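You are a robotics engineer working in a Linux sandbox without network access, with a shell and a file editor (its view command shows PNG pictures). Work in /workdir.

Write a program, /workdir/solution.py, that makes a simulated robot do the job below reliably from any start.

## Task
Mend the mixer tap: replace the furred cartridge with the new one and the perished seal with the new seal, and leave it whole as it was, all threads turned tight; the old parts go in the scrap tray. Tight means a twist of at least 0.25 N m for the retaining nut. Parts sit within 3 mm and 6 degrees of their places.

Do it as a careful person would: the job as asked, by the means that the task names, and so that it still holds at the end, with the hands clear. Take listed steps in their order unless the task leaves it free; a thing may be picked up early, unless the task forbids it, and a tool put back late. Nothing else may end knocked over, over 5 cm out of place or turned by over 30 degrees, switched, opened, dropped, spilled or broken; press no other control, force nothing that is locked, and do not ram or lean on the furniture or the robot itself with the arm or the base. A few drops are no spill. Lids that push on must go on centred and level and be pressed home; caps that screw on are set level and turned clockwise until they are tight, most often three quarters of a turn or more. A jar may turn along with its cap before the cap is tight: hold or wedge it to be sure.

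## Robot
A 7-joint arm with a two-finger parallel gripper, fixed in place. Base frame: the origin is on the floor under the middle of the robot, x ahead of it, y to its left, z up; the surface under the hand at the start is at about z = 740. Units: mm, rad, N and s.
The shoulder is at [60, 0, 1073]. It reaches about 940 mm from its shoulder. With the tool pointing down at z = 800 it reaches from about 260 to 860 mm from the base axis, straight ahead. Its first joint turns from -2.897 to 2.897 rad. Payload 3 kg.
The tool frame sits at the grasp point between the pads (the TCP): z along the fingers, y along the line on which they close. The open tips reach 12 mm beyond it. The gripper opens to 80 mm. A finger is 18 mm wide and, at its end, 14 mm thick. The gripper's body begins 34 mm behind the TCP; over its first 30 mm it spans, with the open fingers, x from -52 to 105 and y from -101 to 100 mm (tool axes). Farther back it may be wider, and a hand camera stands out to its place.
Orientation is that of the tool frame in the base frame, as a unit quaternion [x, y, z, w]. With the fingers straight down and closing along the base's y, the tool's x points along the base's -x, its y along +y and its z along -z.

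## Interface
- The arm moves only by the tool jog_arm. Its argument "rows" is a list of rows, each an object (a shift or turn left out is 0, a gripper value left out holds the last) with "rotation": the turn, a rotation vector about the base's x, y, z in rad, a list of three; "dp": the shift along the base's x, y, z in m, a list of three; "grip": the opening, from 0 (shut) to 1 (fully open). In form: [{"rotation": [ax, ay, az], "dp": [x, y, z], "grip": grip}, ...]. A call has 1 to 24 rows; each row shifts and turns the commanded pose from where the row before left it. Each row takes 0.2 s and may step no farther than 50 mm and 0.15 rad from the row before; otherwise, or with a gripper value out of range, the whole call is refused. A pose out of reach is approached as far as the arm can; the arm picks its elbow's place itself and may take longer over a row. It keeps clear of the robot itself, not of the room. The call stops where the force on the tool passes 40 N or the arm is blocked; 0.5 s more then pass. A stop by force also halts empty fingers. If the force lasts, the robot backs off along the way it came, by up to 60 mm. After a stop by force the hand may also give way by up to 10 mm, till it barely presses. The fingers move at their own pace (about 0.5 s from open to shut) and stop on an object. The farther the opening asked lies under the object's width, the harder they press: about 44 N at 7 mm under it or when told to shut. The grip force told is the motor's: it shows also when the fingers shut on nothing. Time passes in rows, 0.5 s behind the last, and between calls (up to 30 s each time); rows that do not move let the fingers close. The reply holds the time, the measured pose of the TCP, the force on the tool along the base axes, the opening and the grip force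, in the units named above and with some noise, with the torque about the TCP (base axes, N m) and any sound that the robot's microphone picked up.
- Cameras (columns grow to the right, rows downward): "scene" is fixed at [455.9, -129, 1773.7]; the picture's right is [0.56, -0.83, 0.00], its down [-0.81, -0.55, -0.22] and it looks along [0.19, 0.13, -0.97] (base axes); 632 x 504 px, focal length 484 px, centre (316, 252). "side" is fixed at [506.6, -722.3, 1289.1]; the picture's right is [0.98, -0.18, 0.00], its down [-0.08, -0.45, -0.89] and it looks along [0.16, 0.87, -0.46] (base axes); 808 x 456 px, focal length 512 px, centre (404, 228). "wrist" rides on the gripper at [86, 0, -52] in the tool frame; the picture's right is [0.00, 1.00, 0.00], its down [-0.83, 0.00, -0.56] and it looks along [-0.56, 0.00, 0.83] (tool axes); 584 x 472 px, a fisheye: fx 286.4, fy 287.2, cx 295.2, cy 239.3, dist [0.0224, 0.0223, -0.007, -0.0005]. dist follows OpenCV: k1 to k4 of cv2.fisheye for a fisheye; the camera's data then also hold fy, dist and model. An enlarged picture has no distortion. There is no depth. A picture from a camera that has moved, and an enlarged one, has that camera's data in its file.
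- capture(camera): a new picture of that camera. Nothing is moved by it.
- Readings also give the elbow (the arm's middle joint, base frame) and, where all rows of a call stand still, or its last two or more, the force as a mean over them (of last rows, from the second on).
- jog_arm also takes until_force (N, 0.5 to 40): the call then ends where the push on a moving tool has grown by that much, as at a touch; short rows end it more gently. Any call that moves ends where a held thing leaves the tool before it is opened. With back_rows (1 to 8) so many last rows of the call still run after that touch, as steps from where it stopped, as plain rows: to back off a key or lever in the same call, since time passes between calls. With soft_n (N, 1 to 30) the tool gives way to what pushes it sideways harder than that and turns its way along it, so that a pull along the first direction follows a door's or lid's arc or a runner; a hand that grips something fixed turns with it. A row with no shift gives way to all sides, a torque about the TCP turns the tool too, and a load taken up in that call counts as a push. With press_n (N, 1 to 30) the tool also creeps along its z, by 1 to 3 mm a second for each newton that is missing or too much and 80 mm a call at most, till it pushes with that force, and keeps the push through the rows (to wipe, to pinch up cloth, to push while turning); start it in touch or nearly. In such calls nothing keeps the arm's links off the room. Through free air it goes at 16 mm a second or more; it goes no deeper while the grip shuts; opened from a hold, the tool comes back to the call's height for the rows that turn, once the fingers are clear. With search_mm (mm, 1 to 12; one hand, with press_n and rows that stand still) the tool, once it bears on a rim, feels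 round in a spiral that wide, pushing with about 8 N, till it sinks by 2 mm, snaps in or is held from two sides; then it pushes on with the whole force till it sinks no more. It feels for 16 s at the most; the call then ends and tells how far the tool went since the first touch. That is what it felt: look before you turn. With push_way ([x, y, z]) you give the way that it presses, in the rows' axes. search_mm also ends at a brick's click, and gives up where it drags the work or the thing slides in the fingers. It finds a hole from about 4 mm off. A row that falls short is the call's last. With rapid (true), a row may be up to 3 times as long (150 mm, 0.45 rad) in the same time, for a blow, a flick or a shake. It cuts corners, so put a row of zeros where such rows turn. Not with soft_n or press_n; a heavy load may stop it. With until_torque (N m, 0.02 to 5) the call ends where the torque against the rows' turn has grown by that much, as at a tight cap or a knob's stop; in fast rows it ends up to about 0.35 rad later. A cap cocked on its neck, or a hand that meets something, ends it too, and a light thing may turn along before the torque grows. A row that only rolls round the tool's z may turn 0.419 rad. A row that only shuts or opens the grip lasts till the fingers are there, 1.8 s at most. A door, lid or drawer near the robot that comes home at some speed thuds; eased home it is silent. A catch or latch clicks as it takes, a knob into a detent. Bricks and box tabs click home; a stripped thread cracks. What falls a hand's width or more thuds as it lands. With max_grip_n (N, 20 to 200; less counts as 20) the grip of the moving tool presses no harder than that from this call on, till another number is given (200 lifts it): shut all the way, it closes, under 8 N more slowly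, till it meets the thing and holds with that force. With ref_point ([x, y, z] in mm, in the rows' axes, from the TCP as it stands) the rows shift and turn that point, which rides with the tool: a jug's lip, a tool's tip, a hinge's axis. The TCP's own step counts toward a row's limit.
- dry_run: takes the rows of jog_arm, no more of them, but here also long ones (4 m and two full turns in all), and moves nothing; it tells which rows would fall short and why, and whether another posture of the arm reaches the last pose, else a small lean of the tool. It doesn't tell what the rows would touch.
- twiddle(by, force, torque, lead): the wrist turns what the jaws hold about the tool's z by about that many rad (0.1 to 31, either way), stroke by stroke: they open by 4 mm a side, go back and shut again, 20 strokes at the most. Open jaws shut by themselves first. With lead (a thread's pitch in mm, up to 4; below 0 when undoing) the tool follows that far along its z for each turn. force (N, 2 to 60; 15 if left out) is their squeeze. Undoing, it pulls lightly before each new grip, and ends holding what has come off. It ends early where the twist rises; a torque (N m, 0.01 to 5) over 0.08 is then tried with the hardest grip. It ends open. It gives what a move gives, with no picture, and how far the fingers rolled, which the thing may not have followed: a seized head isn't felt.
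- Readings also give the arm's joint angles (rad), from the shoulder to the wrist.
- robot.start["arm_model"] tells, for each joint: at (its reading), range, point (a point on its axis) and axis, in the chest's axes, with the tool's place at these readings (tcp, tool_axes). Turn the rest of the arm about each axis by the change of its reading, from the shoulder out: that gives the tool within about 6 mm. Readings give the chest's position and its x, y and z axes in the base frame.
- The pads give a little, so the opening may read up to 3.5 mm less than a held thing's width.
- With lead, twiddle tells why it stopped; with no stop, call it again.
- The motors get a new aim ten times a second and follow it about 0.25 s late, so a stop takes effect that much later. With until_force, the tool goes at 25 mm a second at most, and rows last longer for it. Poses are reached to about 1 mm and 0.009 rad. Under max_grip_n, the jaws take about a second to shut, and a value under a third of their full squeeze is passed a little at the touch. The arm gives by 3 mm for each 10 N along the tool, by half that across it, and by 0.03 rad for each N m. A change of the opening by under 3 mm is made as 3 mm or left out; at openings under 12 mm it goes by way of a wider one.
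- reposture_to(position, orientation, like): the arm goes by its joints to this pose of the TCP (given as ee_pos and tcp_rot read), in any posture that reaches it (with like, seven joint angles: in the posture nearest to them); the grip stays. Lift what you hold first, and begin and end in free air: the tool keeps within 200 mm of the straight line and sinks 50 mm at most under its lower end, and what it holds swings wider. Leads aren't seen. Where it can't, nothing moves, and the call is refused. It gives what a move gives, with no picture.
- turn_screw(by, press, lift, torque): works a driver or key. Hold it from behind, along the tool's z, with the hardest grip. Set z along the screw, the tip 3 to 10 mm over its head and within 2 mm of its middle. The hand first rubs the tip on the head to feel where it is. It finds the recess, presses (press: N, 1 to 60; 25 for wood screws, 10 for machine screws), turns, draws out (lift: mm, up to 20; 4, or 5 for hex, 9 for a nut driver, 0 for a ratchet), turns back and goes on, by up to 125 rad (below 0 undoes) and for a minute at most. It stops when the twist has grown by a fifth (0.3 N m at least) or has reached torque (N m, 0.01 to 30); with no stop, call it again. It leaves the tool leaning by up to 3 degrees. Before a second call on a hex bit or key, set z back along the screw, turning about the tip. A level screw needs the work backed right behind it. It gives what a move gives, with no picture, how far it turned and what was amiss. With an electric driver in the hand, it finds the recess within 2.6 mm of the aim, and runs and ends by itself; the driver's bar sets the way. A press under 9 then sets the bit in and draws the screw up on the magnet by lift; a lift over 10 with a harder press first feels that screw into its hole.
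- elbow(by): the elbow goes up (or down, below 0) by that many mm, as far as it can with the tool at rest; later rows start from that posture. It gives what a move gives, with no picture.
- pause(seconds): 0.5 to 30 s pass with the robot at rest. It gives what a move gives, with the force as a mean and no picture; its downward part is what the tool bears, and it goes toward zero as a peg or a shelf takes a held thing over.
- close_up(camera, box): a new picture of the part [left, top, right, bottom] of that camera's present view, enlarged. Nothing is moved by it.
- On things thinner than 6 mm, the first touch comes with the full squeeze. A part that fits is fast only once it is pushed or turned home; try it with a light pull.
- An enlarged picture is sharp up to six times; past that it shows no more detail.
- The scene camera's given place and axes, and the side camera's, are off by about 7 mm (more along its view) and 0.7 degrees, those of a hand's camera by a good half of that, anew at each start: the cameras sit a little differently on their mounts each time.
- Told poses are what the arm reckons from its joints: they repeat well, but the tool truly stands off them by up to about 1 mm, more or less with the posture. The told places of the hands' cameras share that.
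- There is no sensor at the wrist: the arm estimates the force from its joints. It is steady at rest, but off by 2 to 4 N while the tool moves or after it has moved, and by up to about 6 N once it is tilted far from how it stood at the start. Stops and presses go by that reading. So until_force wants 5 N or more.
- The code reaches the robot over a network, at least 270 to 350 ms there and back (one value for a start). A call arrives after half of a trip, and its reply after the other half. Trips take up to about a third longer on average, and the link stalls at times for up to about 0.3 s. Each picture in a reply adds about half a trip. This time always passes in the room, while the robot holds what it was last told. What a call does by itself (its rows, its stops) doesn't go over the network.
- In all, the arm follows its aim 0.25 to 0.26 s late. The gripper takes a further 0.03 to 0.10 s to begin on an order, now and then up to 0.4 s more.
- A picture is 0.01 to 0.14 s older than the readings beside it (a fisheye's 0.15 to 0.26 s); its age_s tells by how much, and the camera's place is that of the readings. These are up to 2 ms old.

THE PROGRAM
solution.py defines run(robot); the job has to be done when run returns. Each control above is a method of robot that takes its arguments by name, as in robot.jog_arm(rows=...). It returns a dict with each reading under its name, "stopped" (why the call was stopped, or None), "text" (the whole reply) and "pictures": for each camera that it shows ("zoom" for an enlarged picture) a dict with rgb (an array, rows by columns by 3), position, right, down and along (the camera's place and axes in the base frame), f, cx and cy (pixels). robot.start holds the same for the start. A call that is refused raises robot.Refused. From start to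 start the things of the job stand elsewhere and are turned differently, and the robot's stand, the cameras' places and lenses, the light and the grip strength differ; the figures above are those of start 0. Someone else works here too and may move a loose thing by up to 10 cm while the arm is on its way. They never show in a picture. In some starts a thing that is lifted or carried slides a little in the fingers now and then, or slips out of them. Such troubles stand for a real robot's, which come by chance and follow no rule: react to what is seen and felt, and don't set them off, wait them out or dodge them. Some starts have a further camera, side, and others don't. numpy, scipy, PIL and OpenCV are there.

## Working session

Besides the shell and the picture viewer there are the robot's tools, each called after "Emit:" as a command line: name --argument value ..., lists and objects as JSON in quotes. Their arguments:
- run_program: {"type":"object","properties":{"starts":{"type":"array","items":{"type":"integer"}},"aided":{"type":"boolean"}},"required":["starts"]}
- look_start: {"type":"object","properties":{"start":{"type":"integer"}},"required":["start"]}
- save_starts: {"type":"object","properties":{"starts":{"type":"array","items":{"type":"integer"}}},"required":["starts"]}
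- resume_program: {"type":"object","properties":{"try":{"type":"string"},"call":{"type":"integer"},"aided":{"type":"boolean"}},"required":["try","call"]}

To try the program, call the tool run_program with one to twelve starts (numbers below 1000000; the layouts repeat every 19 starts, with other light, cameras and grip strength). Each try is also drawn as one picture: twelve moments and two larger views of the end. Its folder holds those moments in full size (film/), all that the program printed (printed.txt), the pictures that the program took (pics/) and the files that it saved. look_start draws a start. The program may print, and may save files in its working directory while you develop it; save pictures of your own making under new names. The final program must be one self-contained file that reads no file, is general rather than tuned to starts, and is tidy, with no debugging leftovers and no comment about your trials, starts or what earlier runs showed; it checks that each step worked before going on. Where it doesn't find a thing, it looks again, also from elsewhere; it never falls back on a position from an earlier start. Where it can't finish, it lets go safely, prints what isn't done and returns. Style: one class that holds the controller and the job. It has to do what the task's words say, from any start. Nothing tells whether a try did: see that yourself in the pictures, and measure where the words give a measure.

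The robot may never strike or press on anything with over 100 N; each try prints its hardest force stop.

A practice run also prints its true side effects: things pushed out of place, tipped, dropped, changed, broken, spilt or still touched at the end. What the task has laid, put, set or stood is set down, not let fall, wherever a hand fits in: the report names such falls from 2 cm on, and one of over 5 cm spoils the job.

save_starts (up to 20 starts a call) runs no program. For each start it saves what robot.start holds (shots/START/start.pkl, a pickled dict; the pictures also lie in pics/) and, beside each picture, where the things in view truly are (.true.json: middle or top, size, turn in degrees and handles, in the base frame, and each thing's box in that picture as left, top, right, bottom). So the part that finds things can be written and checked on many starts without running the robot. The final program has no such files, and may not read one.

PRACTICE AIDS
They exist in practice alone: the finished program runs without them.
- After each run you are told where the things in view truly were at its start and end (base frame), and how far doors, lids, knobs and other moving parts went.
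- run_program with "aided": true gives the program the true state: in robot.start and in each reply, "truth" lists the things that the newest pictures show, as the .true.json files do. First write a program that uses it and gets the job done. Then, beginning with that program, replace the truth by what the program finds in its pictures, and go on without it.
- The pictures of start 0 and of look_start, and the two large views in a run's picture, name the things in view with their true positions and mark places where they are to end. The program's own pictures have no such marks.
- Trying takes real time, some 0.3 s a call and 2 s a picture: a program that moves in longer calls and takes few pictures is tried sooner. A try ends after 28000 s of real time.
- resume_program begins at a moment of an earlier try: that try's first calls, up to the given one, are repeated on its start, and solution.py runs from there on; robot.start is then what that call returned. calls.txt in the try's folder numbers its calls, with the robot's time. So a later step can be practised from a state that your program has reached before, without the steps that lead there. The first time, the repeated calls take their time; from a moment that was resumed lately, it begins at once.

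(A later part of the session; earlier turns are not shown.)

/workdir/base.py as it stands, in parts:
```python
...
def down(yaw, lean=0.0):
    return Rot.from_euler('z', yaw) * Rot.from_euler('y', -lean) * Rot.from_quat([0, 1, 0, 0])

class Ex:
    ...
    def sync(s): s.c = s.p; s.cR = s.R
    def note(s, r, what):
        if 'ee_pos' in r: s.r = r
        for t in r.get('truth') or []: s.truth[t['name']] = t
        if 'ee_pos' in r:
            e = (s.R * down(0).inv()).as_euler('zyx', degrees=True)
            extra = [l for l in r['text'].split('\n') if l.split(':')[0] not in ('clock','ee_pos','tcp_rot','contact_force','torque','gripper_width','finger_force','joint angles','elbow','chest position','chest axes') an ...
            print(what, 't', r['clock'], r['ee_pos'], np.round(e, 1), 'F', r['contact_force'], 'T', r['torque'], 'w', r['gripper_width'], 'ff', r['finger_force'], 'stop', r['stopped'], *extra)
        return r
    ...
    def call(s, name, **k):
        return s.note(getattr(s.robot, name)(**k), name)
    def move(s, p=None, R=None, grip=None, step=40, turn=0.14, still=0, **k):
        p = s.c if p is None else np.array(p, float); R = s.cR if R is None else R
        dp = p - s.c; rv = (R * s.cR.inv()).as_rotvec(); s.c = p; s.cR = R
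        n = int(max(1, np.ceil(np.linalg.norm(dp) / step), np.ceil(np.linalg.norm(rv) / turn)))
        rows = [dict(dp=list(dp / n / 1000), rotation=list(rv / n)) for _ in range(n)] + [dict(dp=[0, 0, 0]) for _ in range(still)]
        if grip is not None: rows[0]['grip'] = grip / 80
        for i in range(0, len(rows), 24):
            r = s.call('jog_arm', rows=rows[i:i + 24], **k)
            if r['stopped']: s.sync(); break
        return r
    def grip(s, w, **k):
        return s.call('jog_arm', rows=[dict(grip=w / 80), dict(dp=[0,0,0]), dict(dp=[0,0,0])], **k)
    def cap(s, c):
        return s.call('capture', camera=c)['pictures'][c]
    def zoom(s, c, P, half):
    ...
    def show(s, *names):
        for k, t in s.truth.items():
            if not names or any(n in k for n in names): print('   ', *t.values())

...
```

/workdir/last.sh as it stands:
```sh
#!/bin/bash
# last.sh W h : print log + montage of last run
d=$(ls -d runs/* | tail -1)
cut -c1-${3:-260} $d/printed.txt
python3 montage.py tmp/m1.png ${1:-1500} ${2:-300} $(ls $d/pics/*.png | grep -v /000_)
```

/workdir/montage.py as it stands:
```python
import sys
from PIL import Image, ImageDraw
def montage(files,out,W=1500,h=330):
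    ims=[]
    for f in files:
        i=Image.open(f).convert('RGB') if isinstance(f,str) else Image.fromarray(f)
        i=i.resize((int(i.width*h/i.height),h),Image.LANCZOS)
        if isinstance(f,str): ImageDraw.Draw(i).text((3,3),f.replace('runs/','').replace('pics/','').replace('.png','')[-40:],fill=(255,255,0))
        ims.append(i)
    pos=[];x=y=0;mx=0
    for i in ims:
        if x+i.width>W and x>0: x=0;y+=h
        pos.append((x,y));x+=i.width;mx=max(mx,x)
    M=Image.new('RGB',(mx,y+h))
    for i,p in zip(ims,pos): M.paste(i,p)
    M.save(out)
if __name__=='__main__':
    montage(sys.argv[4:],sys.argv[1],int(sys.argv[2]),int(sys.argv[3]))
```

```bash
cd /workdir && ./last.sh 1600 330 | head -18
```

```text
start t 37.7 [737.9, 40.1, 883.2] [0.1 0.3 0.2] F [1.0, 0.7, 0.4] T [-0.17, 0.12, 0.02] w 46.4 ff 43.9 stop None 6.61 times; it has an f, cx and cy of its own
jog_arm t 39.7 [737.5, 40.9, 950.0] [ 0.1 -0.  -0.2] F [0.2, 1.4, 0.4] T [-0.03, 0.1, 0.07] w 46.4 ff 44.1 stop None
jog_arm t 41.7 [539.8, 60.2, 949.8] [ 0.1 -0.  -0.2] F [-0.2, 1.6, 0.1] T [0.05, -0.11, -0.07] w 46.4 ff 44.2 stop None
jog_arm t 43.5 [539.9, 59.8, 770.1] [ 0.1 -0.1 -0.2] F [0.9, 1.1, 1.4] T [0.09, 0.05, 0.12] w 46.4 ff 44.1 stop None
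jog_arm t 45.5 [540.0, 60.1, 757.6] [ 0.1 -0.  -0.2] F [0.5, 1.1, 2.1] T [0.06, 0.11, 0.08] w 46.4 ff 43.9 stop stopped in row 6: the force on the tool changed by as much as was asked; the commanded pose now lies on the row's line, as far along as the tool got
jog_arm t 47.1 [540.1, 60.2, 757.5] [ 0.1 -0.  -0.2] F [0.4, 1.7, 1.5] T [0.05, 0.1, 0.06] w 70.4 ff 0.1 stop None mean force: [0.45, 1.65, 1.55]
jog_arm t 48.4 [539.8, 60.8, 819.9] [ 0.1 -0.2 -0.2] F [-0.7, 1.4, 1.0] T [0.14, -0.08, 0.25] w 70.4 ff 0.1 stop None
jog_arm t 50.5 [539.7, 60.5, 960.3] [ 0.1 -0.5 -0.2] F [1.0, 0.4, 0.5] T [0.34, -0.02, 0.03] w 70.4 ff 0.1 stop None
jog_arm t 52.4 [738.1, 39.5, 960.6] [ 0.1 -0.  -0.1] F [-0.3, 0.6, 0.9] T [0.26, 0.02, -0.01] w 60.5 ff 0.1 stop None
jog_arm t 53.3 [738.4, 40.7, 920.5] [ 0.1 -0.3 -0.1] F [0.6, 0.1, 0.3] T [0.34, 0.07, 0.09] w 60.5 ff 0.1 stop None
jog_arm t 56.5 [737.8, 40.4, 872.9] [ 0.1 -0.3 -0.2] F [-0.1, 1.8, 1.7] T [0.0, 0.0, 0.07] w 60.5 ff 0.0 stop None
jog_arm t 58.1 [737.7, 40.2, 873.1] [ 0.1 -0.3 -0.2] F [2.5, 1.9, 1.6] T [0.0, 0.14, 0.05] w 38.4 ff 44.2 stop None mean force: [-0.14, 1.73, 1.88]
jog_arm t 59.6 [737.7, 40.2, 873.1] [ 5.6 -0.1 -0.1] F [-2.4, 1.7, 3.3] T [-0.25, -0.17, 0.22] w 38.4 ff 44.2 stop None mean force: [-0.08, 1.76, 2.12]
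jog_arm t 61.0 [737.7, 40.2, 873.1] [11.3 -0.1 -0.1] F [-2.3, 1.7, 2.7] T [0.09, -0.28, 0.26] w 38.4 ff 44.0 stop None mean force: [-0.22, 1.98, 1.82]
jog_arm t 62.4 [737.7, 40.2, 873.2] [17.  -0.1 -0.1] F [0.1, -0.4, 0.1] T [0.14, -0.3, 0.15] w 38.4 ff 44.1 stop None mean force: [0.36, -0.49, 0.75]
jog_arm t 63.8 [737.7, 40.1, 873.2] [22.8 -0.1 -0.1] F [1.7, 0.9, 0.6] T [0.11, 0.31, 0.17] w 38.4 ff 44.0 stop None mean force: [0.27, 0.9, 1.25]
jog_arm t 65.3 [737.7, 40.1, 873.2] [28.5 -0.1 -0.1] F [-0.2, -0.7, 0.3] T [0.24, -0.13, 0.14] w 38.4 ff 44.1 stop None mean force: [-0.18, -0.93, 0.88]
jog_arm t 66.8 [737.7, 40.1, 873.2] [34.3 -0.1 -0.1] F [-2.2, 0.2, 3.2] T [0.26, 0.22, 0.16] w 38.4 ff 43.7 stop None mean force: [0.22, 0.65, 1.79]
```

View /workdir/tmp/m1.png

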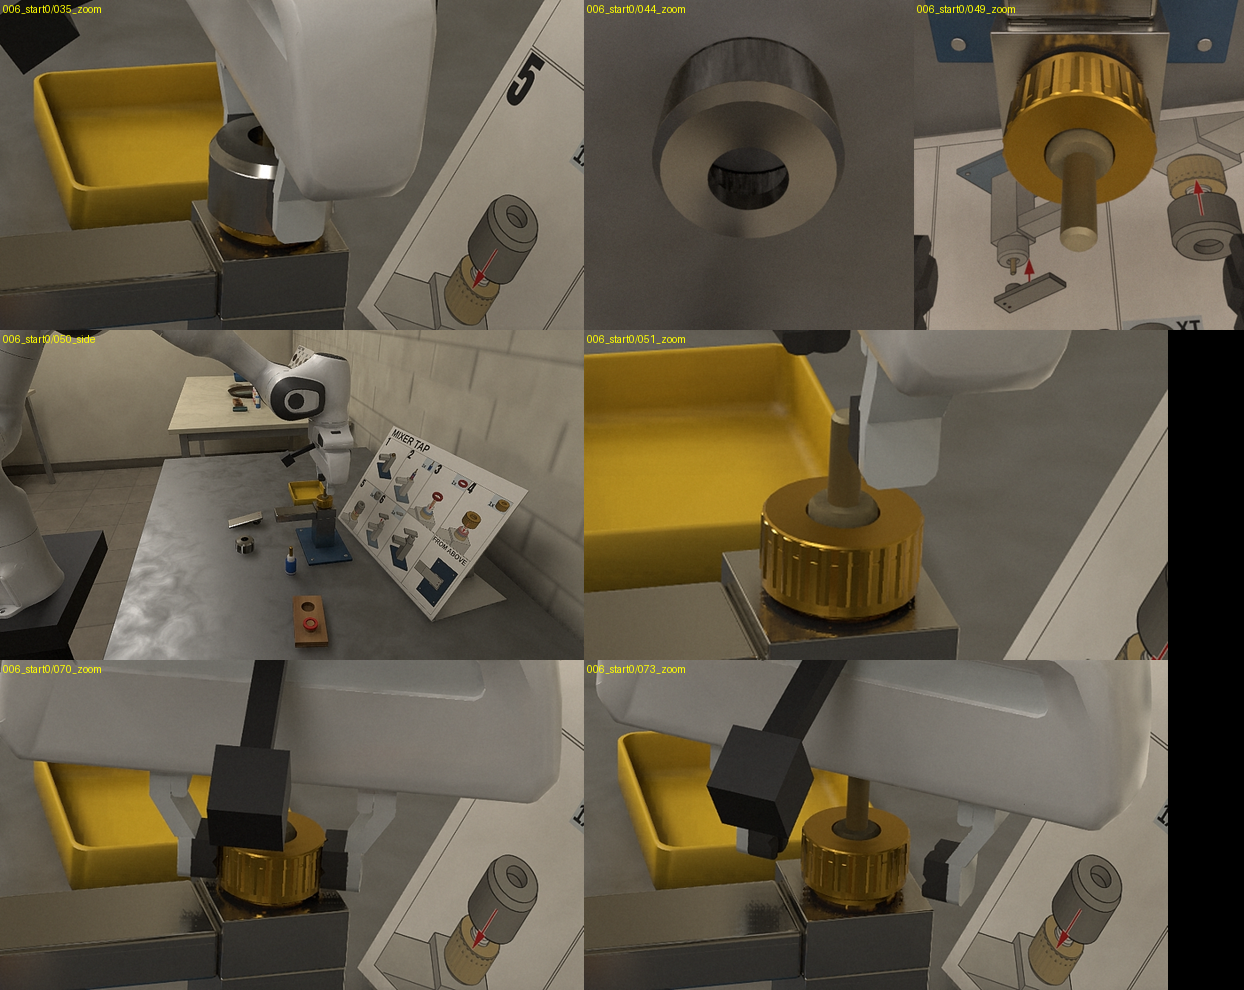

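```bash
cd /workdir && sed -i "s/'stop', r\['stopped'\], \*extra/*[x[:150] for x in extra]/" base.py && tail -3 runs/006_start0/calls.txt; cat > step.py <<'E'
def run(robot):
    e = Ex(robot)
    A = np.array([738.,40])
    e.move([A[0], A[1], 877], down(0))
    e.call('twiddle', by=-25, force=30, lead=-1.5); e.sync()
    e.zoom('side', [*A, 880], 60)
    e.show('nut')
    e.move(e.c+[0,0,10], step=1, until_force=8)
    e.move([A[0], A[1], 950], step=10)
    e.move([540,-30,950], down(0))
    e.move([540,-30,770])
    e.move([540,-30,750], step=3, until_force=6)
    e.grip(60)
    e.move([540,-30,820]); e.zoom('wrist',[540,-30,755],40)
    e.move([540,-30,960])
    e.move([A[0], A[1], 960], grip=60)
    e.move([A[0], A[1], 925])
    e.zoom('wrist', [*A, 880], 30)
    e.move([A[0], A[1], 950])
    e.zoom('side', [*A, 880], 30)
    e.show('nut','seal','cart')
E
cat base.py step.py > solution.py
```

```text
56 75.5 s close_up
57 111.5 s twiddle
58 111.7 s close_up
```

Emit:
resume_program --try "006_start0" --call 57 --aided true

```text
start 0: the program ran to its end; ended at 186 s after 18 calls; force stops 3, the hardest at 55 N; side effects: none; picture: runs/007_start0/film.png
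truly, at the start (base frame, mm): new cartridge middle [637.0, -55.0, 776.0], turned 141.0 degrees; new seal middle [639.0, -239.0, 765.0], turned -99.0 degrees; trim dome middle [738.0, 40.0, 873.0], turned -90.0 degrees; mixer handle middle [709.0, 40.0, 902.0], turned -90.0 degrees; scrap top [763.0, 310.0, 744.0], turned -92.0 degrees; spares block middle [643.0, -211.0, 753.0], turned -99.0 degrees
truly, at the end (base frame, mm): new cartridge middle [637.0, -55.0, 776.0], turned 141.0 degrees; new seal middle [639.0, -239.0, 765.0], turned -99.0 degrees; retaining nut middle [738.0, 40.0, 874.0], turned 0.0 degrees; trim dome middle [540.0, 60.0, 755.0], turned -90.0 degrees; mixer handle middle [553.0, 180.0, 747.0], turned -90.0 degrees; furred cartridge middle [738.0, 40.0, 870.0], turned -89.0 degrees; scrap top [763.0, 310.0, 744.0], turned -92.0 degrees; tap leaflet middle [943.0, -34.0, 873.0], turned -81.0 degrees; spares block middle [643.0, -211.0, 753.0], turned -99.0 degrees; scrap tray middle [763.0, 310.0, 754.0], turned -92.0 degrees
nt 7 at its end (1 is at the shoulder); short by 11.0 mm and 0.14 rad)
jog_arm t 175.1 [693.2, 24.1, 864.3] [-109.2    0.    -0.2] F [0.3, 1.7, 1.8] T [-0.06, 0.11, 0.17] w 0.0 ff 31.1 stops so far: 1, the hardest at 40 N stopped in row 4: the force on the tool passed its limit at 40 N (the readings are from after the stop); the commanded pose is now the measured one
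jog_arm t 176.5 [692.3, 24.3, 864.5] [-1.092e+02  1.000e-01 -1.000e-01] F [0.9, 1.3, 0.9] T [0.0, 0.03, 0.16] w 0.0 ff 30.4 stops so far: 1, the hardest at 40 N stopped in row 3: the force on the tool changed by as much as was asked; the commanded pose now lies on the row's line, as far along as the tool got
jog_arm t 177.7 [682.3, 27.6, 864.8] [-1.088e+02  8.000e-01 -1.000e-01] F [-0.3, 0.7, 1.9] T [0.07, 0.09, 0.11] w 24.0 ff 0.3 mean force: [-5.3, 0.84, 3.52] stops so far: 2, the hardest at 55 N stopped in row 1: the force on the tool passed its limit at 55 N (the readings are from after the stop); the commanded pose is now the measured one
jog_arm t 178.9 [666.2, 23.7, 864.3] [-1.087e+02  2.000e-01 -1.000e-01] F [0.2, 1.1, 1.2] T [0.09, 0.09, -0.05] w 24.3 ff 0.0 stops so far: 3, the hardest at 55 N stopped in row 3: the force on the tool passed its limit at 40 N (the readings are from after the stop); the commanded pose is now the measured one
jog_arm t 181.2 [540.0, -29.8, 959.2] [-108.7    0.    -0.2] F [0.0, 0.5, 1.0] T [0.01, 0.11, 0.21] w 24.3 ff 0.3 stops so far: 3, the hardest at 55 N
jog_arm t 183.1 [688.5, 22.2, 959.4] [-108.7   -0.2   -0. ] F [0.1, 1.4, 0.2] T [0.0, 0.04, 0.12] w 60.2 ff 0.1 out of reach, approached as far as the arm can: row 5 (row 5: joint 7 at its end (1 is at the shoulder); short by 18.0 mm and 0.0 rad) stops so far: 3, the hardest at 55 N
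jog_arm t 184.1 [688.3, 22.1, 924.9] [-1.087e+02 -1.000e-01 -3.000e-01] F [0.0, 1.5, 1.4] T [-0.06, -0.13, -0.02] w 60.2 ff 0.1 stops so far: 3, the hardest at 55 N
jog_arm t 185.6 [688.3, 22.2, 949.6] [-1.086e+02 -1.000e-01 -1.000e-01] F [-0.2, 0.5, 0.4] T [0.03, -0.08, -0.11] w 60.2 ff 0.1 stops so far: 3, the hardest at 55 N
    new cartridge [637.0, -55.0, 776.0] [25.0, 25.0, 72.0] 141.0 0 [740.0, 812.0]
    new seal [639.0, -239.0, 765.0] [28.0, 28.0, 5.0] -99.0 0 [763.0, 768.0]
    retaining nut [738.0, 40.0, 874.0] [39.0, 39.0, 20.0] 0.0 0 [865.0, 884.0]
    furred cartridge [738.0, 40.0, 870.0] [25.0, 25.0, 72.0] -89.0 0 [834.0, 906.0]
    perished seal [738.0, 40.0, 872.0] [28.0, 28.0, 5.0] -90.0 0 [870.0, 875.0]
```

```bash
cd /workdir && ./last.sh 1600 400 | head -4
```

```text
start t 111.5 [737.7, 39.8, 875.4] [52.7  0.5  0.5] F [-0.2, 0.6, 1.2] T [0.16, 0.06, 0.09] w 59.5 ff 0.2 mean force: [-0.25, 0.56, 1.27] fingers rolled: -6.004 strokes: 4
jog_arm t 113.7 [738.4, 39.6, 876.7] [ 0.  -0.1  0.1] F [0.4, 0.8, 0.2] T [-0.06, 0.04, 0.01] w 59.5 ff 0.0
twiddle t 165.4 [737.9, 40.6, 884.0] [-1.401e+02 -2.000e-01  1.000e-01] F [0.8, 0.0, 0.1] T [-0.04, -0.01, 0.0] w 38.1 ff 27.7 fingers rolled: -13.265 strokes: 5 stopped: it has come off its thread and is still held
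    retaining nut [738.0, 40.0, 879.0] [39.0, 39.0, 20.0] 2.0 0 [869.0, 889.0]
```

View /workdir/tmp/m1.png

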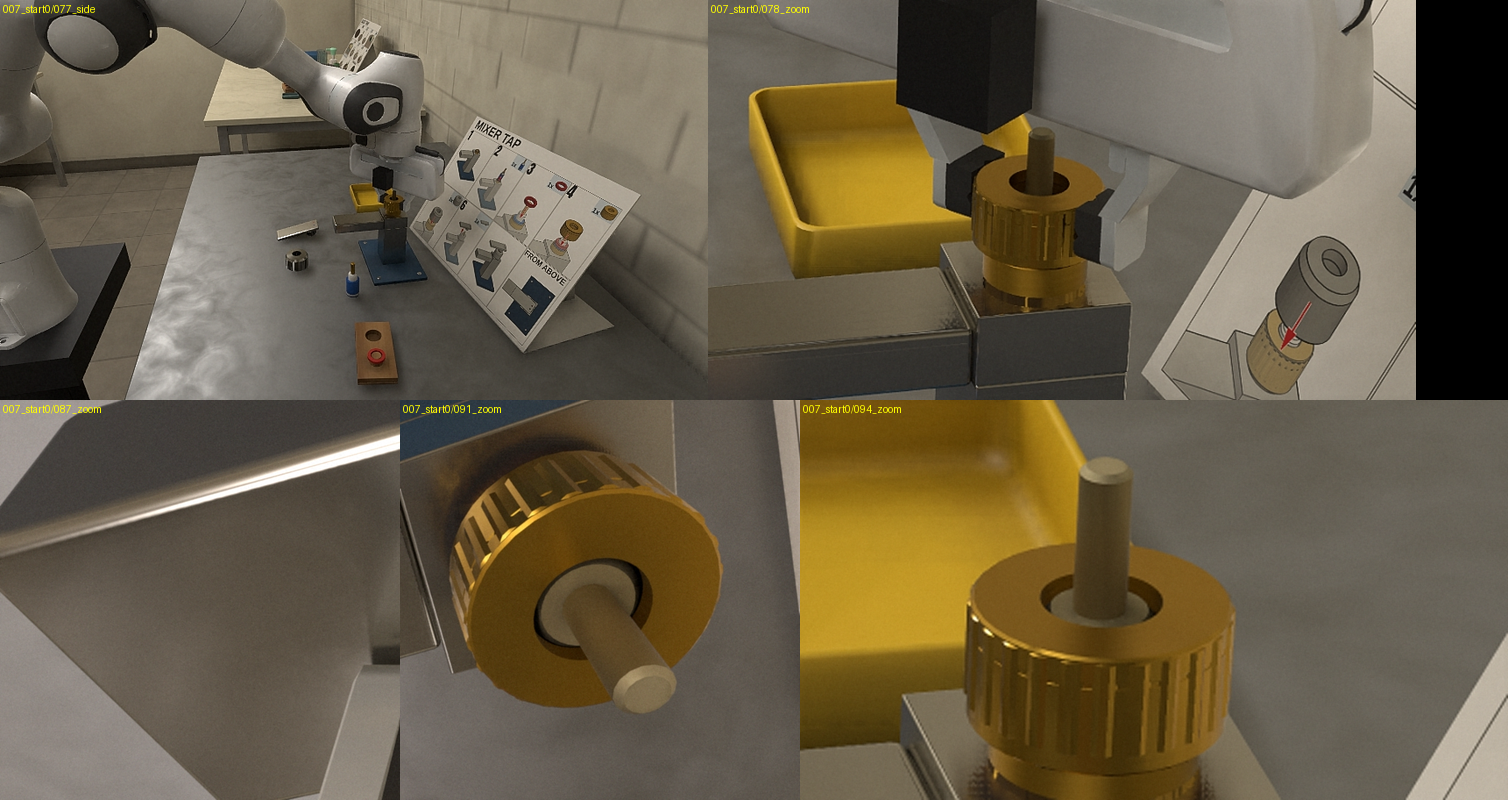

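```bash
cd /workdir && sed -n 5,10p runs/007_start0/printed.txt | cut -c1-330; head -64 runs/007_start0/calls.txt | tail -8
```

```text
jog_arm t 169.2 [737.9, 40.5, 894.4] [-1.401e+02 -2.000e-01  1.000e-01] F [0.5, 0.1, 0.8] T [0.02, -0.09, -0.01] w 37.8 ff 42.8
jog_arm t 171.2 [737.9, 39.4, 950.3] [-1.4e+02 -3.0e-01  1.0e-01] F [0.2, 0.0, 0.4] T [0.28, 0.08, 0.13] w 0.0 ff 30.4 stopped in row 6: the held thing left the tool; the commanded pose is now the measured one
jog_arm t 173.5 [693.8, 22.9, 950.9] [-109.2   -0.2    0.3] F [0.5, 0.4, 0.3] T [0.29, -0.06, 0.0] w 0.0 ff 30.7 out of reach, approached as far as the arm can: row 5 (row 5: joint 7 at its end (1 is at the shoulder); short by 11.0 mm and 0.14 rad)
jog_arm t 175.1 [693.2, 24.1, 864.3] [-109.2    0.    -0.2] F [0.3, 1.7, 1.8] T [-0.06, 0.11, 0.17] w 0.0 ff 31.1 stops so far: 1, the hardest at 40 N stopped in row 4: the force on the tool passed its limit at 40 N (the readings are from after the stop); the commanded pose is now the measured one
jog_arm t 176.5 [692.3, 24.3, 864.5] [-1.092e+02  1.000e-01 -1.000e-01] F [0.9, 1.3, 0.9] T [0.0, 0.03, 0.16] w 0.0 ff 30.4 stops so far: 1, the hardest at 40 N stopped in row 3: the force on the tool changed by as much as was asked; the commanded pose now lies on the row's line, as far along as the tool got
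jog_arm t 177.7 [682.3, 27.6, 864.8] [-1.088e+02  8.000e-01 -1.000e-01] F [-0.3, 0.7, 1.9] T [0.07, 0.09, 0.11] w 24.0 ff 0.3 mean force: [-5.3, 0.84, 3.52] stops so far: 2, the hardest at 55 N stopped in row 1: the force on the tool passed its limit at 55 N (the readings are from after the stop); the commanded pose is now the m
57 111.5 s twiddle
58 113.7 s jog_arm
59 165.4 s twiddle
60 165.8 s capture
61 166.2 s close_up
62 169.2 s jog_arm
63 171.2 s jog_arm
64 173.5 s jog_arm
```

```bash
cd /workdir && python3 - <<'E'
s=open('/workdir/base.py').read()
s=s.replace("np.round(e, 1), 'F'","np.round(e, 1).tolist(), 'j7', r['joint angles'][6], 'F'")
open('/workdir/base.py','w').write(s)
E
cat > step.py <<'E'
def run(robot):
    e = Ex(robot)
    A = np.array([738.,40])
    e.move(R=down(2.0)); e.move(R=down(0))
    for k in range(3):
        e.move([A[0], A[1], 940], step=10)
        e.cap('side'); e.show('nut')
        if e.r['gripper_width']>30: break
        e.grip(60); e.move([A[0], A[1], 878], step=10); e.grip(0)
    e.move([540,-30,940], down(0))
    if e.r['stopped']: return
    e.move([540,-30,770])
    e.move([540,-30,750], step=3, until_force=6)
    e.grip(60)
    e.move([540,-30,820]); e.zoom('wrist',[540,-30,755],40)
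    e.move([540,-30,960])
    e.move([A[0], A[1], 960], grip=60)
    e.move([A[0], A[1], 925])
    e.zoom('wrist', [*A, 880], 30)
    e.move([A[0], A[1], 950])
    e.zoom('side', [*A, 880], 30)
    e.show('nut','seal','cart')
E
cat base.py step.py > solution.py
```

```text
(no output)
```

Emit:
resume_program --try "007_start0" --call 62 --aided true

```text
start 0: the program ran to its end; ended at 196 s after 17 calls; force stops 0; side effects: none; picture: runs/008_start0/film.png
truly, at the start (base frame, mm): new cartridge middle [637.0, -55.0, 776.0], turned 141.0 degrees; new seal middle [639.0, -239.0, 765.0], turned -99.0 degrees; trim dome middle [738.0, 40.0, 873.0], turned -90.0 degrees; mixer handle middle [709.0, 40.0, 902.0], turned -90.0 degrees; scrap top [763.0, 310.0, 744.0], turned -92.0 degrees; spares block middle [643.0, -211.0, 753.0], turned -99.0 degrees
truly, at the end (base frame, mm): new cartridge middle [637.0, -55.0, 776.0], turned 141.0 degrees; new seal middle [639.0, -239.0, 765.0], turned -99.0 degrees; retaining nut middle [540.0, -31.0, 750.0], turned 142.0 degrees; trim dome middle [540.0, 60.0, 755.0], turned -90.0 degrees; mixer handle middle [553.0, 180.0, 747.0], turned -90.0 degrees; furred cartridge middle [738.0, 40.0, 870.0], turned -90.0 degrees; perished seal middle [738.0, 40.0, 872.0], turned -90.0 degrees; scrap top [763.0, 310.0, 744.0], turned -92.0 degrees; tap leaflet middle [943.0, -34.0, 873.0], turned -81.0 degrees; spares block middle [643.0, -211.0, 753.0], turned -99.0 degrees; scrap tray middle [763.0, 310.0, 754.0], turned -92.0 degrees
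start t 169.2 [737.8, 40.5, 894.6] [-140.1, -0.2, 0.1] j7 -3.466 F [0.5, 0.1, 0.8] T [0.02, -0.09, -0.01] w 37.8 ff 43.0
jog_arm t 172.8 [738.0, 40.6, 894.5] [115.2, 0.1, -0.2] j7 -1.785 F [-0.1, -0.1, 0.4] T [0.28, -0.08, 0.01] w 37.8 ff 43.8
jog_arm t 176.7 [738.2, 39.6, 894.5] [0.7, -0.1, 0.2] j7 0.049 F [0.3, 0.4, 0.3] T [-0.02, -0.01, 0.05] w 37.8 ff 43.4
jog_arm t 178.5 [738.0, 39.9, 939.6] [0.1, 0.0, 0.1] j7 0.059 F [0.0, 0.8, -0.2] T [0.09, -0.13, 0.12] w 37.8 ff 43.2
    retaining nut [738.0, 40.0, 935.0] [39.0, 39.0, 20.0] 142.0 0 [925.0, 945.0]
jog_arm t 181.1 [540.0, -30.2, 939.7] [0.1, 0.0, 0.1] j7 -0.066 F [0.7, 0.8, 0.9] T [-0.09, 0.27, 0.14] w 37.8 ff 43.1
jog_arm t 182.9 [539.9, -30.7, 770.3] [0.1, -0.2, 0.0] j7 -0.089 F [0.6, 1.3, -0.1] T [-0.01, 0.11, 0.17] w 37.8 ff 43.4
jog_arm t 185.2 [540.0, -30.7, 754.7] [0.1, -0.1, 0.1] j7 -0.093 F [0.9, 1.3, 0.7] T [-0.05, 0.12, 0.0] w 37.8 ff 43.0 stopped in row 7: the force on the tool changed by as much as was asked; the commanded pose now lies on the row's line, as far along as the tool got
jog_arm t 186.8 [540.0, -30.7, 754.7] [0.1, -0.1, 0.1] j7 -0.091 F [1.1, 1.3, 0.3] T [-0.08, 0.12, 0.0] w 59.8 ff 0.2 mean force: [1.08, 1.27, 0.39]
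jog_arm t 187.9 [539.7, -30.2, 819.8] [0.1, -0.1, 0.1] j7 -0.082 F [0.2, 0.2, 0.6] T [-0.11, 0.04, 0.11] w 59.8 ff 0.2
jog_arm t 190.0 [539.1, -29.6, 960.4] [0.2, -0.2, 0.0] j7 -0.065 F [0.1, 0.0, 1.0] T [0.17, -0.11, -0.09] w 59.8 ff 0.0
jog_arm t 192.0 [737.9, 40.2, 959.7] [0.1, 0.1, -0.0] j7 0.061 F [0.6, -0.3, 0.9] T [0.16, 0.04, -0.03] w 59.8 ff 0.1
jog_arm t 193.2 [737.9, 40.2, 924.5] [0.1, 0.0, 0.1] j7 0.061 F [0.7, -0.3, 0.3] T [0.26, -0.1, -0.01] w 59.8 ff 0.0
jog_arm t 194.9 [737.6, 40.1, 949.7] [0.1, -0.1, 0.1] j7 0.061 F [1.3, 0.5, 0.0] T [0.26, 0.12, 0.06] w 59.8 ff 0.0
    new cartridge [637.0, -55.0, 776.0] [25.0, 25.0, 72.0] 141.0 0 [740.0, 812.0]
    new seal [639.0, -239.0, 765.0] [28.0, 28.0, 5.0] -99.0 0 [763.0, 768.0]
    retaining nut [540.0, -31.0, 750.0] [39.0, 39.0, 20.0] 142.0 0 [740.0, 759.0]
    furred cartridge [738.0, 40.0, 870.0] [25.0, 25.0, 72.0] -90.0 0 [834.0, 906.0]
    perished seal [738.0, 40.0, 872.0] [28.0, 28.0, 5.0] -90.0 0 [870.0, 875.0]
```

```bash
cd /workdir && ./last.sh 1600 400 | head -8
```

```text
start t 169.2 [737.8, 40.5, 894.6] [-140.1, -0.2, 0.1] j7 -3.466 F [0.5, 0.1, 0.8] T [0.02, -0.09, -0.01] w 37.8 ff 43.0
jog_arm t 172.8 [738.0, 40.6, 894.5] [115.2, 0.1, -0.2] j7 -1.785 F [-0.1, -0.1, 0.4] T [0.28, -0.08, 0.01] w 37.8 ff 43.8
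jog_arm t 176.7 [738.2, 39.6, 894.5] [0.7, -0.1, 0.2] j7 0.049 F [0.3, 0.4, 0.3] T [-0.02, -0.01, 0.05] w 37.8 ff 43.4
jog_arm t 178.5 [738.0, 39.9, 939.6] [0.1, 0.0, 0.1] j7 0.059 F [0.0, 0.8, -0.2] T [0.09, -0.13, 0.12] w 37.8 ff 43.2
    retaining nut [738.0, 40.0, 935.0] [39.0, 39.0, 20.0] 142.0 0 [925.0, 945.0]
jog_arm t 181.1 [540.0, -30.2, 939.7] [0.1, 0.0, 0.1] j7 -0.066 F [0.7, 0.8, 0.9] T [-0.09, 0.27, 0.14] w 37.8 ff 43.1
jog_arm t 182.9 [539.9, -30.7, 770.3] [0.1, -0.2, 0.0] j7 -0.089 F [0.6, 1.3, -0.1] T [-0.01, 0.11, 0.17] w 37.8 ff 43.4
jog_arm t 185.2 [540.0, -30.7, 754.7] [0.1, -0.1, 0.1] j7 -0.093 F [0.9, 1.3, 0.7] T [-0.05, 0.12, 0.0] w 37.8 ff 43.0 stopped in row 7: the force on the tool changed by as much as was asked; the commanded pose now lies on the row's line, as far along as the t
```

View /workdir/tmp/m1.png

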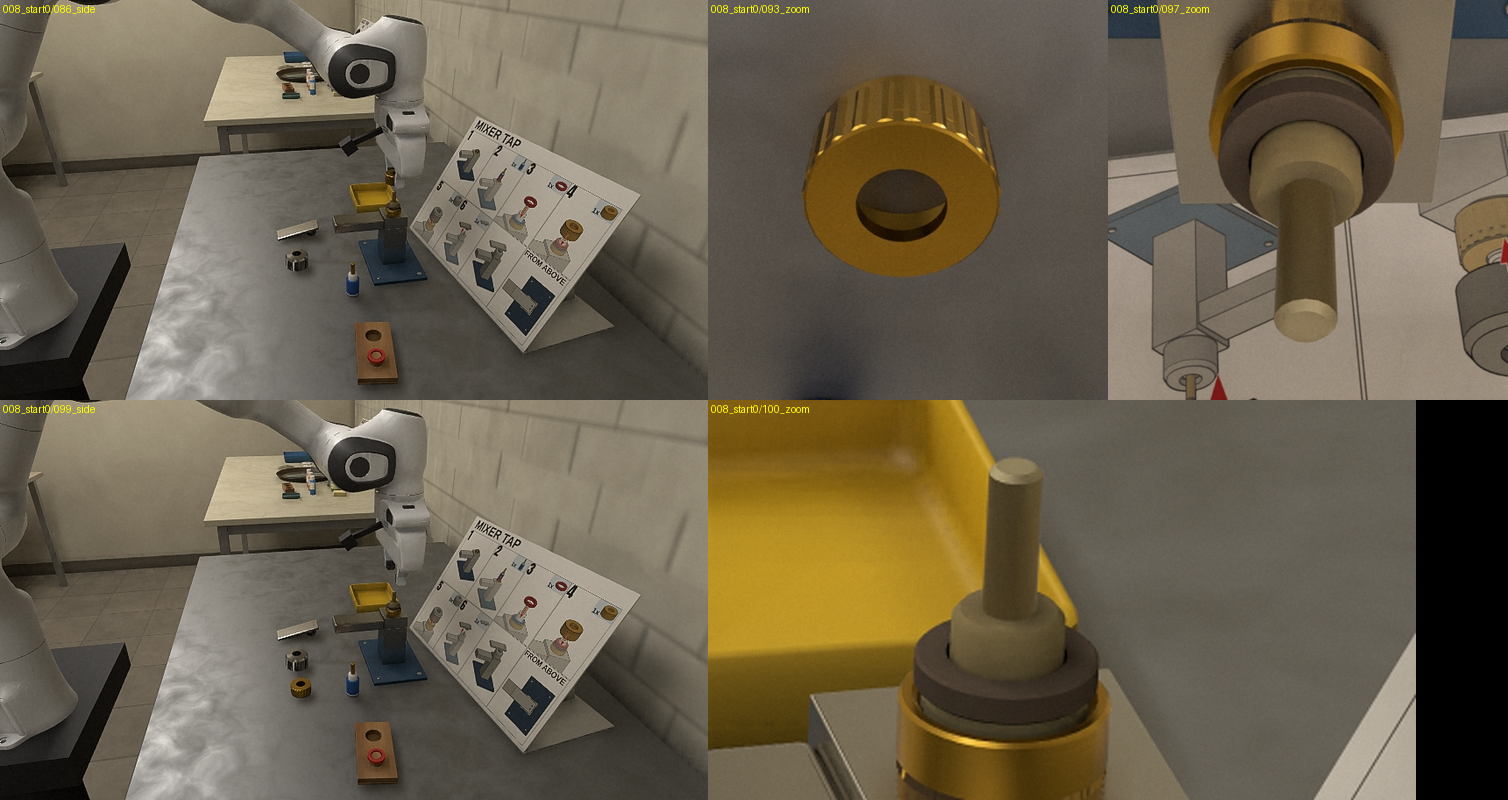

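```bash
cd /workdir && sed -i "s/x\[:150\]/x[:70]/" base.py; tail -1 runs/008_start0/calls.txt; cat > step.py <<'E'
def run(robot):
    e = Ex(robot)
    A = np.array([738.,40])
    def held(): 
        assert e.r['gripper_width']>5
    e.move([A[0], A[1], 880], step=10, grip=45)
    e.grip(0, max_grip_n=20)
    e.zoom('wrist', [*A, 875], 30); e.zoom('side', [*A, 880], 40)
    for i in range(4): e.move(e.c+[0,0,1.5], still=2)
    e.move([A[0], A[1], 935], step=10); held()
    e.zoom('wrist', e.p-[0,0,8], 30)
    e.move([763,285,935]); held()
    e.move([763,285,770]); held()
    e.move([763,285,750], step=3, until_force=6)
    e.grip(40)
    e.move([763,285,820]); e.cap('wrist'); e.show('seal')
    e.move([763,285,940])
    e.move([A[0], A[1], 940])
    e.move([A[0], A[1], 884], step=10)
    e.grip(0, max_grip_n=200)
    for i in range(6): e.move(e.c+[0,0,1.5], still=2)
    e.move([A[0], A[1], 940], step=5); held()
    e.zoom('wrist', e.p-[0,0,25], 50); e.zoom('side', [*A, 900], 50)
    e.move([763,335,940]); held()
    e.move([763,335,810]); held()
    e.move([763,335,785], step=3, until_force=6)
    e.grip(40)
    e.move([763,335,860]); e.cap('wrist'); e.show('cart')
    e.move([763,335,940])
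    e.move([A[0], A[1], 940])
    e.move([A[0]+40, A[1], 920])
    e.zoom('wrist', [*A, 866], 30)
E
cat base.py step.py > solution.py
```

```text
79 195.6 s close_up
```

Emit:
resume_program --try "008_start0" --call 79 --aided true

```text
start 0: the program ran to its end; ended at 251 s after 40 calls; force stops 4, the hardest at 56 N; side effects: none; picture: runs/009_start0/film.png
truly, at the start (base frame, mm): new cartridge middle [637.0, -55.0, 776.0], turned 141.0 degrees; new seal middle [639.0, -239.0, 765.0], turned -99.0 degrees; trim dome middle [738.0, 40.0, 873.0], turned -90.0 degrees; mixer handle middle [709.0, 40.0, 902.0], turned -90.0 degrees; scrap top [763.0, 310.0, 744.0], turned -92.0 degrees; spares block middle [643.0, -211.0, 753.0], turned -99.0 degrees
truly, at the end (base frame, mm): new cartridge middle [637.0, -55.0, 776.0], turned 141.0 degrees; new seal middle [639.0, -239.0, 765.0], turned -99.0 degrees; retaining nut middle [540.0, -31.0, 750.0], turned 142.0 degrees; trim dome middle [540.0, 60.0, 755.0], turned -90.0 degrees; mixer handle middle [553.0, 180.0, 747.0], turned -90.0 degrees; furred cartridge middle [738.0, 40.0, 870.0], turned -90.0 degrees; perished seal middle [763.0, 339.0, 746.0], turned -90.0 degrees; scrap top [763.0, 310.0, 744.0], turned -92.0 degrees; tap leaflet middle [943.0, -34.0, 873.0], turned -81.0 degrees; scrap tray middle [763.0, 310.0, 754.0], turned -92.0 degrees; spares block middle [643.0, -211.0, 753.0], turned -99.0 degrees
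.208 F [0.5, -1.2, -0.6] T [0.0, 0.04, -0.03] w 26.2 ff 44.0 mean force: [0.55, -1.24, -0.83] stops so far: 4, the hardest at 56 N
jog_arm t 227.6 [737.9, 42.9, 887.8] [-4.5, 1.3, -4.8] j7 0.208 F [0.1, -1.3, -0.6] T [-0.03, 0.02, 0.0] w 26.2 ff 44.2 mean force: [0.24, -1.26, -0.87] stops so far: 4, the hardest at 56 N
jog_arm t 229.0 [738.2, 43.1, 888.9] [-4.5, 1.3, -4.8] j7 0.208 F [0.0, -1.4, -0.8] T [0.0, 0.01, 0.0] w 26.2 ff 43.5 mean force: [0.12, -1.39, -0.98] stops so far: 4, the hardest at 56 N
jog_arm t 230.4 [738.0, 43.1, 890.4] [-4.5, 1.3, -4.8] j7 0.208 F [0.1, -1.5, -0.9] T [-0.07, 0.06, -0.05] w 26.2 ff 43.9 mean force: [0.11, -1.48, -1.07] stops so far: 4, the hardest at 56 N
jog_arm t 231.8 [738.4, 43.3, 891.9] [-4.5, 1.3, -4.8] j7 0.208 F [-0.1, -1.2, -1.0] T [-0.06, 0.12, -0.06] w 26.2 ff 43.8 mean force: [0.0, -1.24, -1.19] stops so far: 4, the hardest at 56 N
jog_arm t 234.6 [738.2, 44.3, 939.5] [-4.4, 1.3, -4.7] j7 0.201 F [-0.7, 0.8, 0.5] T [0.04, 0.08, 0.06] w 26.2 ff 44.3 stops so far: 4, the hardest at 56 N
jog_arm t 237.9 [763.3, 340.0, 940.3] [-4.5, 1.2, -4.8] j7 0.569 F [0.2, 1.1, 1.3] T [0.08, 0.02, 0.08] w 26.2 ff 44.1 stops so far: 4, the hardest at 56 N
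jog_arm t 239.6 [763.4, 339.9, 810.2] [-4.4, 1.2, -4.7] j7 0.579 F [-0.3, 1.1, 1.0] T [-0.01, -0.05, 0.17] w 26.2 ff 43.4 stops so far: 4, the hardest at 56 N
jog_arm t 242.1 [763.3, 339.7, 784.5] [-4.4, 1.3, -4.7] j7 0.581 F [-0.1, 0.9, 2.2] T [-0.01, 0.1, -0.03] w 26.2 ff 43.9 stops so far: 4, the hardest at 56 N
jog_arm t 243.9 [763.3, 339.7, 784.6] [-4.4, 1.3, -4.7] j7 0.581 F [-0.1, 0.9, 2.2] T [-0.02, 0.1, -0.03] w 40.3 ff 0.0 mean force: [-0.12, 0.92, 2.17] stops so far: 4, the hardest at 56 N
jog_arm t 245.3 [763.5, 340.0, 859.6] [-4.4, 1.3, -4.7] j7 0.576 F [0.8, 1.5, 1.0] T [-0.27, -0.07, 0.18] w 40.3 ff 0.2 stops so far: 4, the hardest at 56 N
    new cartridge [637.0, -55.0, 776.0] [25.0, 25.0, 72.0] 141.0 0 [740.0, 812.0]
    furred cartridge [738.0, 40.0, 870.0] [25.0, 25.0, 72.0] -90.0 0 [834.0, 906.0]
jog_arm t 247.0 [763.1, 340.7, 939.7] [-4.4, 1.3, -4.7] j7 0.567 F [-0.5, 1.0, -0.3] T [0.12, 0.01, 0.11] w 40.3 ff 0.1 stops so far: 4, the hardest at 56 N
jog_arm t 249.4 [738.2, 45.0, 940.1] [-4.4, 1.2, -4.5] j7 0.197 F [1.0, 1.0, 0.0] T [-0.07, 0.08, 0.01] w 40.3 ff 0.1 stops so far: 4, the hardest at 56 N
jog_arm t 250.6 [778.0, 44.8, 920.9] [-4.4, 1.3, -4.7] j7 0.188 F [0.7, 0.4, 1.0] T [0.2, 0.06, -0.08] w 40.3 ff 0.2 stops so far: 4, the hardest at 56 N
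```

```bash
cd /workdir && ./last.sh 1600 300 | head -24
```

```text
start t 195.6 [737.7, 40.2, 950.1] [0.1, -0.1, 0.1] j7 0.061 F [1.3, 0.3, 0.4] T [0.25, 0.14, 0.06] w 59.8 ff 0.1 13.41 times; it has an f, cx and cy of its own
jog_arm t 198.2 [738.0, 39.9, 879.0] [0.1, 0.0, 0.1] j7 0.061 F [-0.1, 0.7, 0.9] T [0.13, 0.1, 0.18] w 44.8 ff 0.0
jog_arm t 200.4 [738.0, 40.0, 879.2] [0.1, -0.1, 0.2] j7 0.061 F [-0.1, 0.9, 0.7] T [0.1, 0.1, 0.15] w 32.0 ff 17.3 mean force: [-0.07, 0.86, 0.71]
jog_arm t 203.2 [738.0, 40.0, 879.2] [0.1, -0.1, 0.2] j7 0.059 F [0.2, 0.9, -1.9] T [0.12, 0.08, 0.18] w 32.0 ff 17.8 mean force: [0.45, 0.92, -1.56]
jog_arm t 204.6 [738.0, 39.9, 879.3] [0.1, 0.0, 0.3] j7 0.058 F [0.4, 0.6, -7.3] T [0.2, 0.09, 0.19] w 31.7 ff 17.5 mean force: [0.86, 0.67, -6.64]
jog_arm t 206.0 [738.0, 39.9, 879.3] [0.1, 0.0, 0.3] j7 0.056 F [0.0, 0.5, -10.6] T [0.25, 0.11, 0.19] w 31.7 ff 16.9 mean force: [0.32, 0.49, -10.3]
jog_arm t 207.4 [738.0, 39.8, 879.3] [0.1, 0.0, 0.5] j7 0.054 F [0.1, 0.2, -16.3] T [0.33, 0.09, 0.18] w 31.7 ff 17.0 mean force: [0.58, 0.24, -15.67]
jog_arm t 208.9 [738.5, 40.3, 901.3] [0.5, -0.2, 0.0] j7 0.058 F [0.8, 1.3, 0.7] T [0.03, 0.22, 0.0] w 13.8 ff 0.0 stopped in row 2: the held thing left the tool; the commanded pose is 
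jog_arm t 210.9 [739.6, 42.6, 901.9] [-1.0, 0.7, -1.9] j7 0.113 F [-1.0, -4.1, 2.1] T [-0.1, 0.33, -0.05] w 7.4 ff 18.7 stops so far: 1, the hardest at 53 N stopped in row 3: the force on the tool passed its limit at 53 N (the 
jog_arm t 212.1 [740.7, 42.5, 899.9] [-1.9, 0.5, -2.6] j7 0.136 F [-2.7, -2.2, 2.9] T [0.0, 0.18, -0.07] w 7.4 ff 19.3 stops so far: 2, the hardest at 53 N stopped in row 2: the force on the tool passed its limit at 42 N (the 
jog_arm t 213.5 [740.7, 42.4, 899.9] [-2.1, 0.5, -2.6] j7 0.14 F [-1.5, -0.1, 1.6] T [-0.01, 0.19, -0.1] w 7.4 ff 19.0 stops so far: 2, the hardest at 53 N stopped in row 3: the force on the tool changed by as much as was aske
jog_arm t 215.1 [741.5, 42.6, 899.7] [-2.2, 0.6, -2.6] j7 0.14 F [0.7, 0.8, 0.7] T [0.0, 0.16, -0.07] w 40.6 ff 0.0 mean force: [0.27, 0.7, 0.8] stops so far: 2, the hardest at 53 N
jog_arm t 216.7 [745.1, 61.0, 893.6] [-3.4, 0.6, -4.0] j7 0.204 F [-1.7, -3.3, 1.3] T [-0.04, -0.1, -0.04] w 45.1 ff 2.1 stops so far: 3, the hardest at 53 N stopped in row 3: the force on the tool passed its limit at 44 N (the 
    new seal [639.0, -239.0, 765.0] [28.0, 28.0, 5.0] -99.0 0 [763.0, 768.0]
    perished seal [738.0, 42.0, 873.0] [28.0, 28.0, 5.0] -91.0 3 [870.0, 876.0]
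jog_arm t 218.4 [745.4, 61.7, 894.8] [-4.5, 1.1, -4.4] j7 0.23 F [0.1, -2.7, -0.3] T [0.32, -0.07, 0.14] w 47.7 ff 2.6 stops so far: 4, the hardest at 56 N stopped in row 3: the force on the tool passed its limit at 56 N (the 
jog_arm t 219.8 [738.1, 44.3, 939.5] [-4.4, 1.1, -4.7] j7 0.199 F [0.4, 0.9, 1.4] T [0.07, -0.1, 0.0] w 49.9 ff 0.0 stops so far: 4, the hardest at 56 N
jog_arm t 221.8 [738.3, 44.7, 884.2] [-4.4, 1.2, -4.7] j7 0.209 F [-0.1, 1.3, 1.3] T [0.07, -0.06, -0.01] w 49.9 ff 0.0 stops so far: 4, the hardest at 56 N
jog_arm t 223.4 [738.0, 42.9, 884.3] [-4.5, 1.3, -4.8] j7 0.209 F [-0.6, -2.4, 1.8] T [0.0, 0.03, -0.08] w 26.2 ff 44.1 mean force: [-0.54, -1.85, 1.73] stops so far: 4, the hardest at 56 N
jog_arm t 224.8 [738.0, 42.9, 884.7] [-4.5, 1.3, -4.8] j7 0.208 F [0.0, -1.3, 0.5] T [-0.02, 0.05, -0.06] w 26.2 ff 43.7 mean force: [0.02, -1.32, 0.38] stops so far: 4, the hardest at 56 N
jog_arm t 226.2 [738.0, 42.7, 885.1] [-4.5, 1.3, -4.8] j7 0.208 F [0.5, -1.2, -0.6] T [0.0, 0.04, -0.03] w 26.2 ff 44.0 mean force: [0.55, -1.24, -0.83] stops so far: 4, the hardest at 56 N
jog_arm t 227.6 [737.9, 42.9, 887.8] [-4.5, 1.3, -4.8] j7 0.208 F [0.1, -1.3, -0.6] T [-0.03, 0.02, 0.0] w 26.2 ff 44.2 mean force: [0.24, -1.26, -0.87] stops so far: 4, the hardest at 56 N
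jog_arm t 229.0 [738.2, 43.1, 888.9] [-4.5, 1.3, -4.8] j7 0.208 F [0.0, -1.4, -0.8] T [0.0, 0.01, 0.0] w 26.2 ff 43.5 mean force: [0.12, -1.39, -0.98] stops so far: 4, the hardest at 56 N
jog_arm t 230.4 [738.0, 43.1, 890.4] [-4.5, 1.3, -4.8] j7 0.208 F [0.1, -1.5, -0.9] T [-0.07, 0.06, -0.05] w 26.2 ff 43.9 mean force: [0.11, -1.48, -1.07] stops so far: 4, the hardest at 56 N
```

View /workdir/tmp/m1.png

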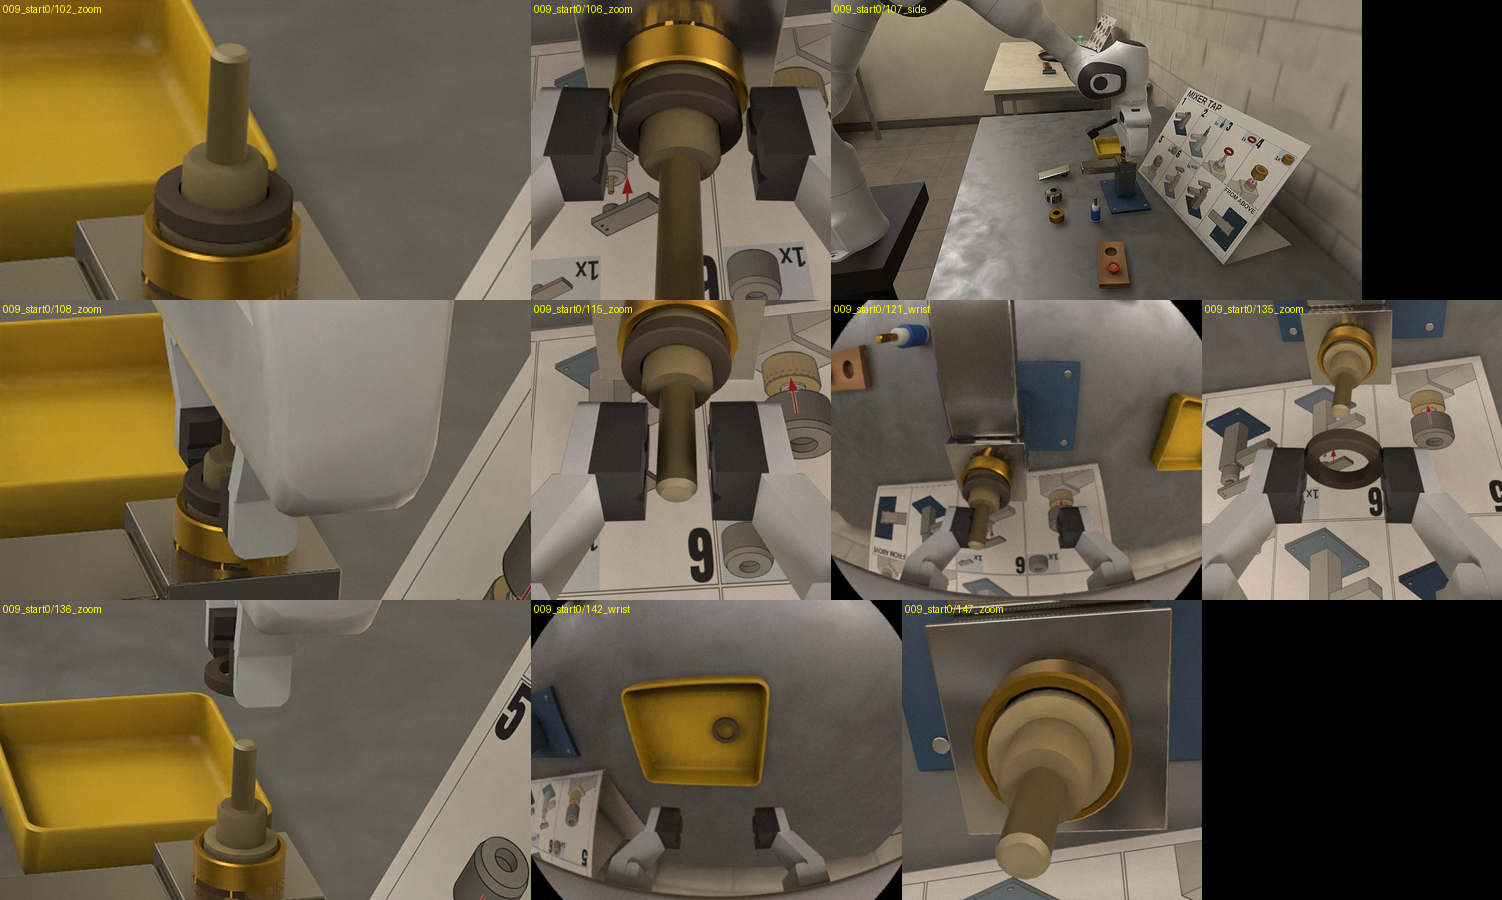

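```bash
cd /workdir && python3 - <<'E'
s=open('/workdir/base.py').read()
s=s.replace("if r['stopped']: s.sync(); break","if r['stopped']:\n                s.sync()\n                assert 'as much as was asked' in r['stopped'], r['stopped']\n                break")
s=s.replace("not l.startswith('joints allow')","not l.startswith(('joints allow','stops so far'))")
open('/workdir/base.py','w').write(s)
s=open('/workdir/step.py').read()
s=s.replace("880], step=10, grip=45","882.5], step=10, grip=45").replace("e.zoom('wrist', [*A, 875], 30); e.zoom('side', [*A, 880], 40)","pass").replace("range(4)","range(2)")
open('/workdir/step.py','w').write(s)
E
cat base.py step.py > solution.py
```

```text
(no output)
```

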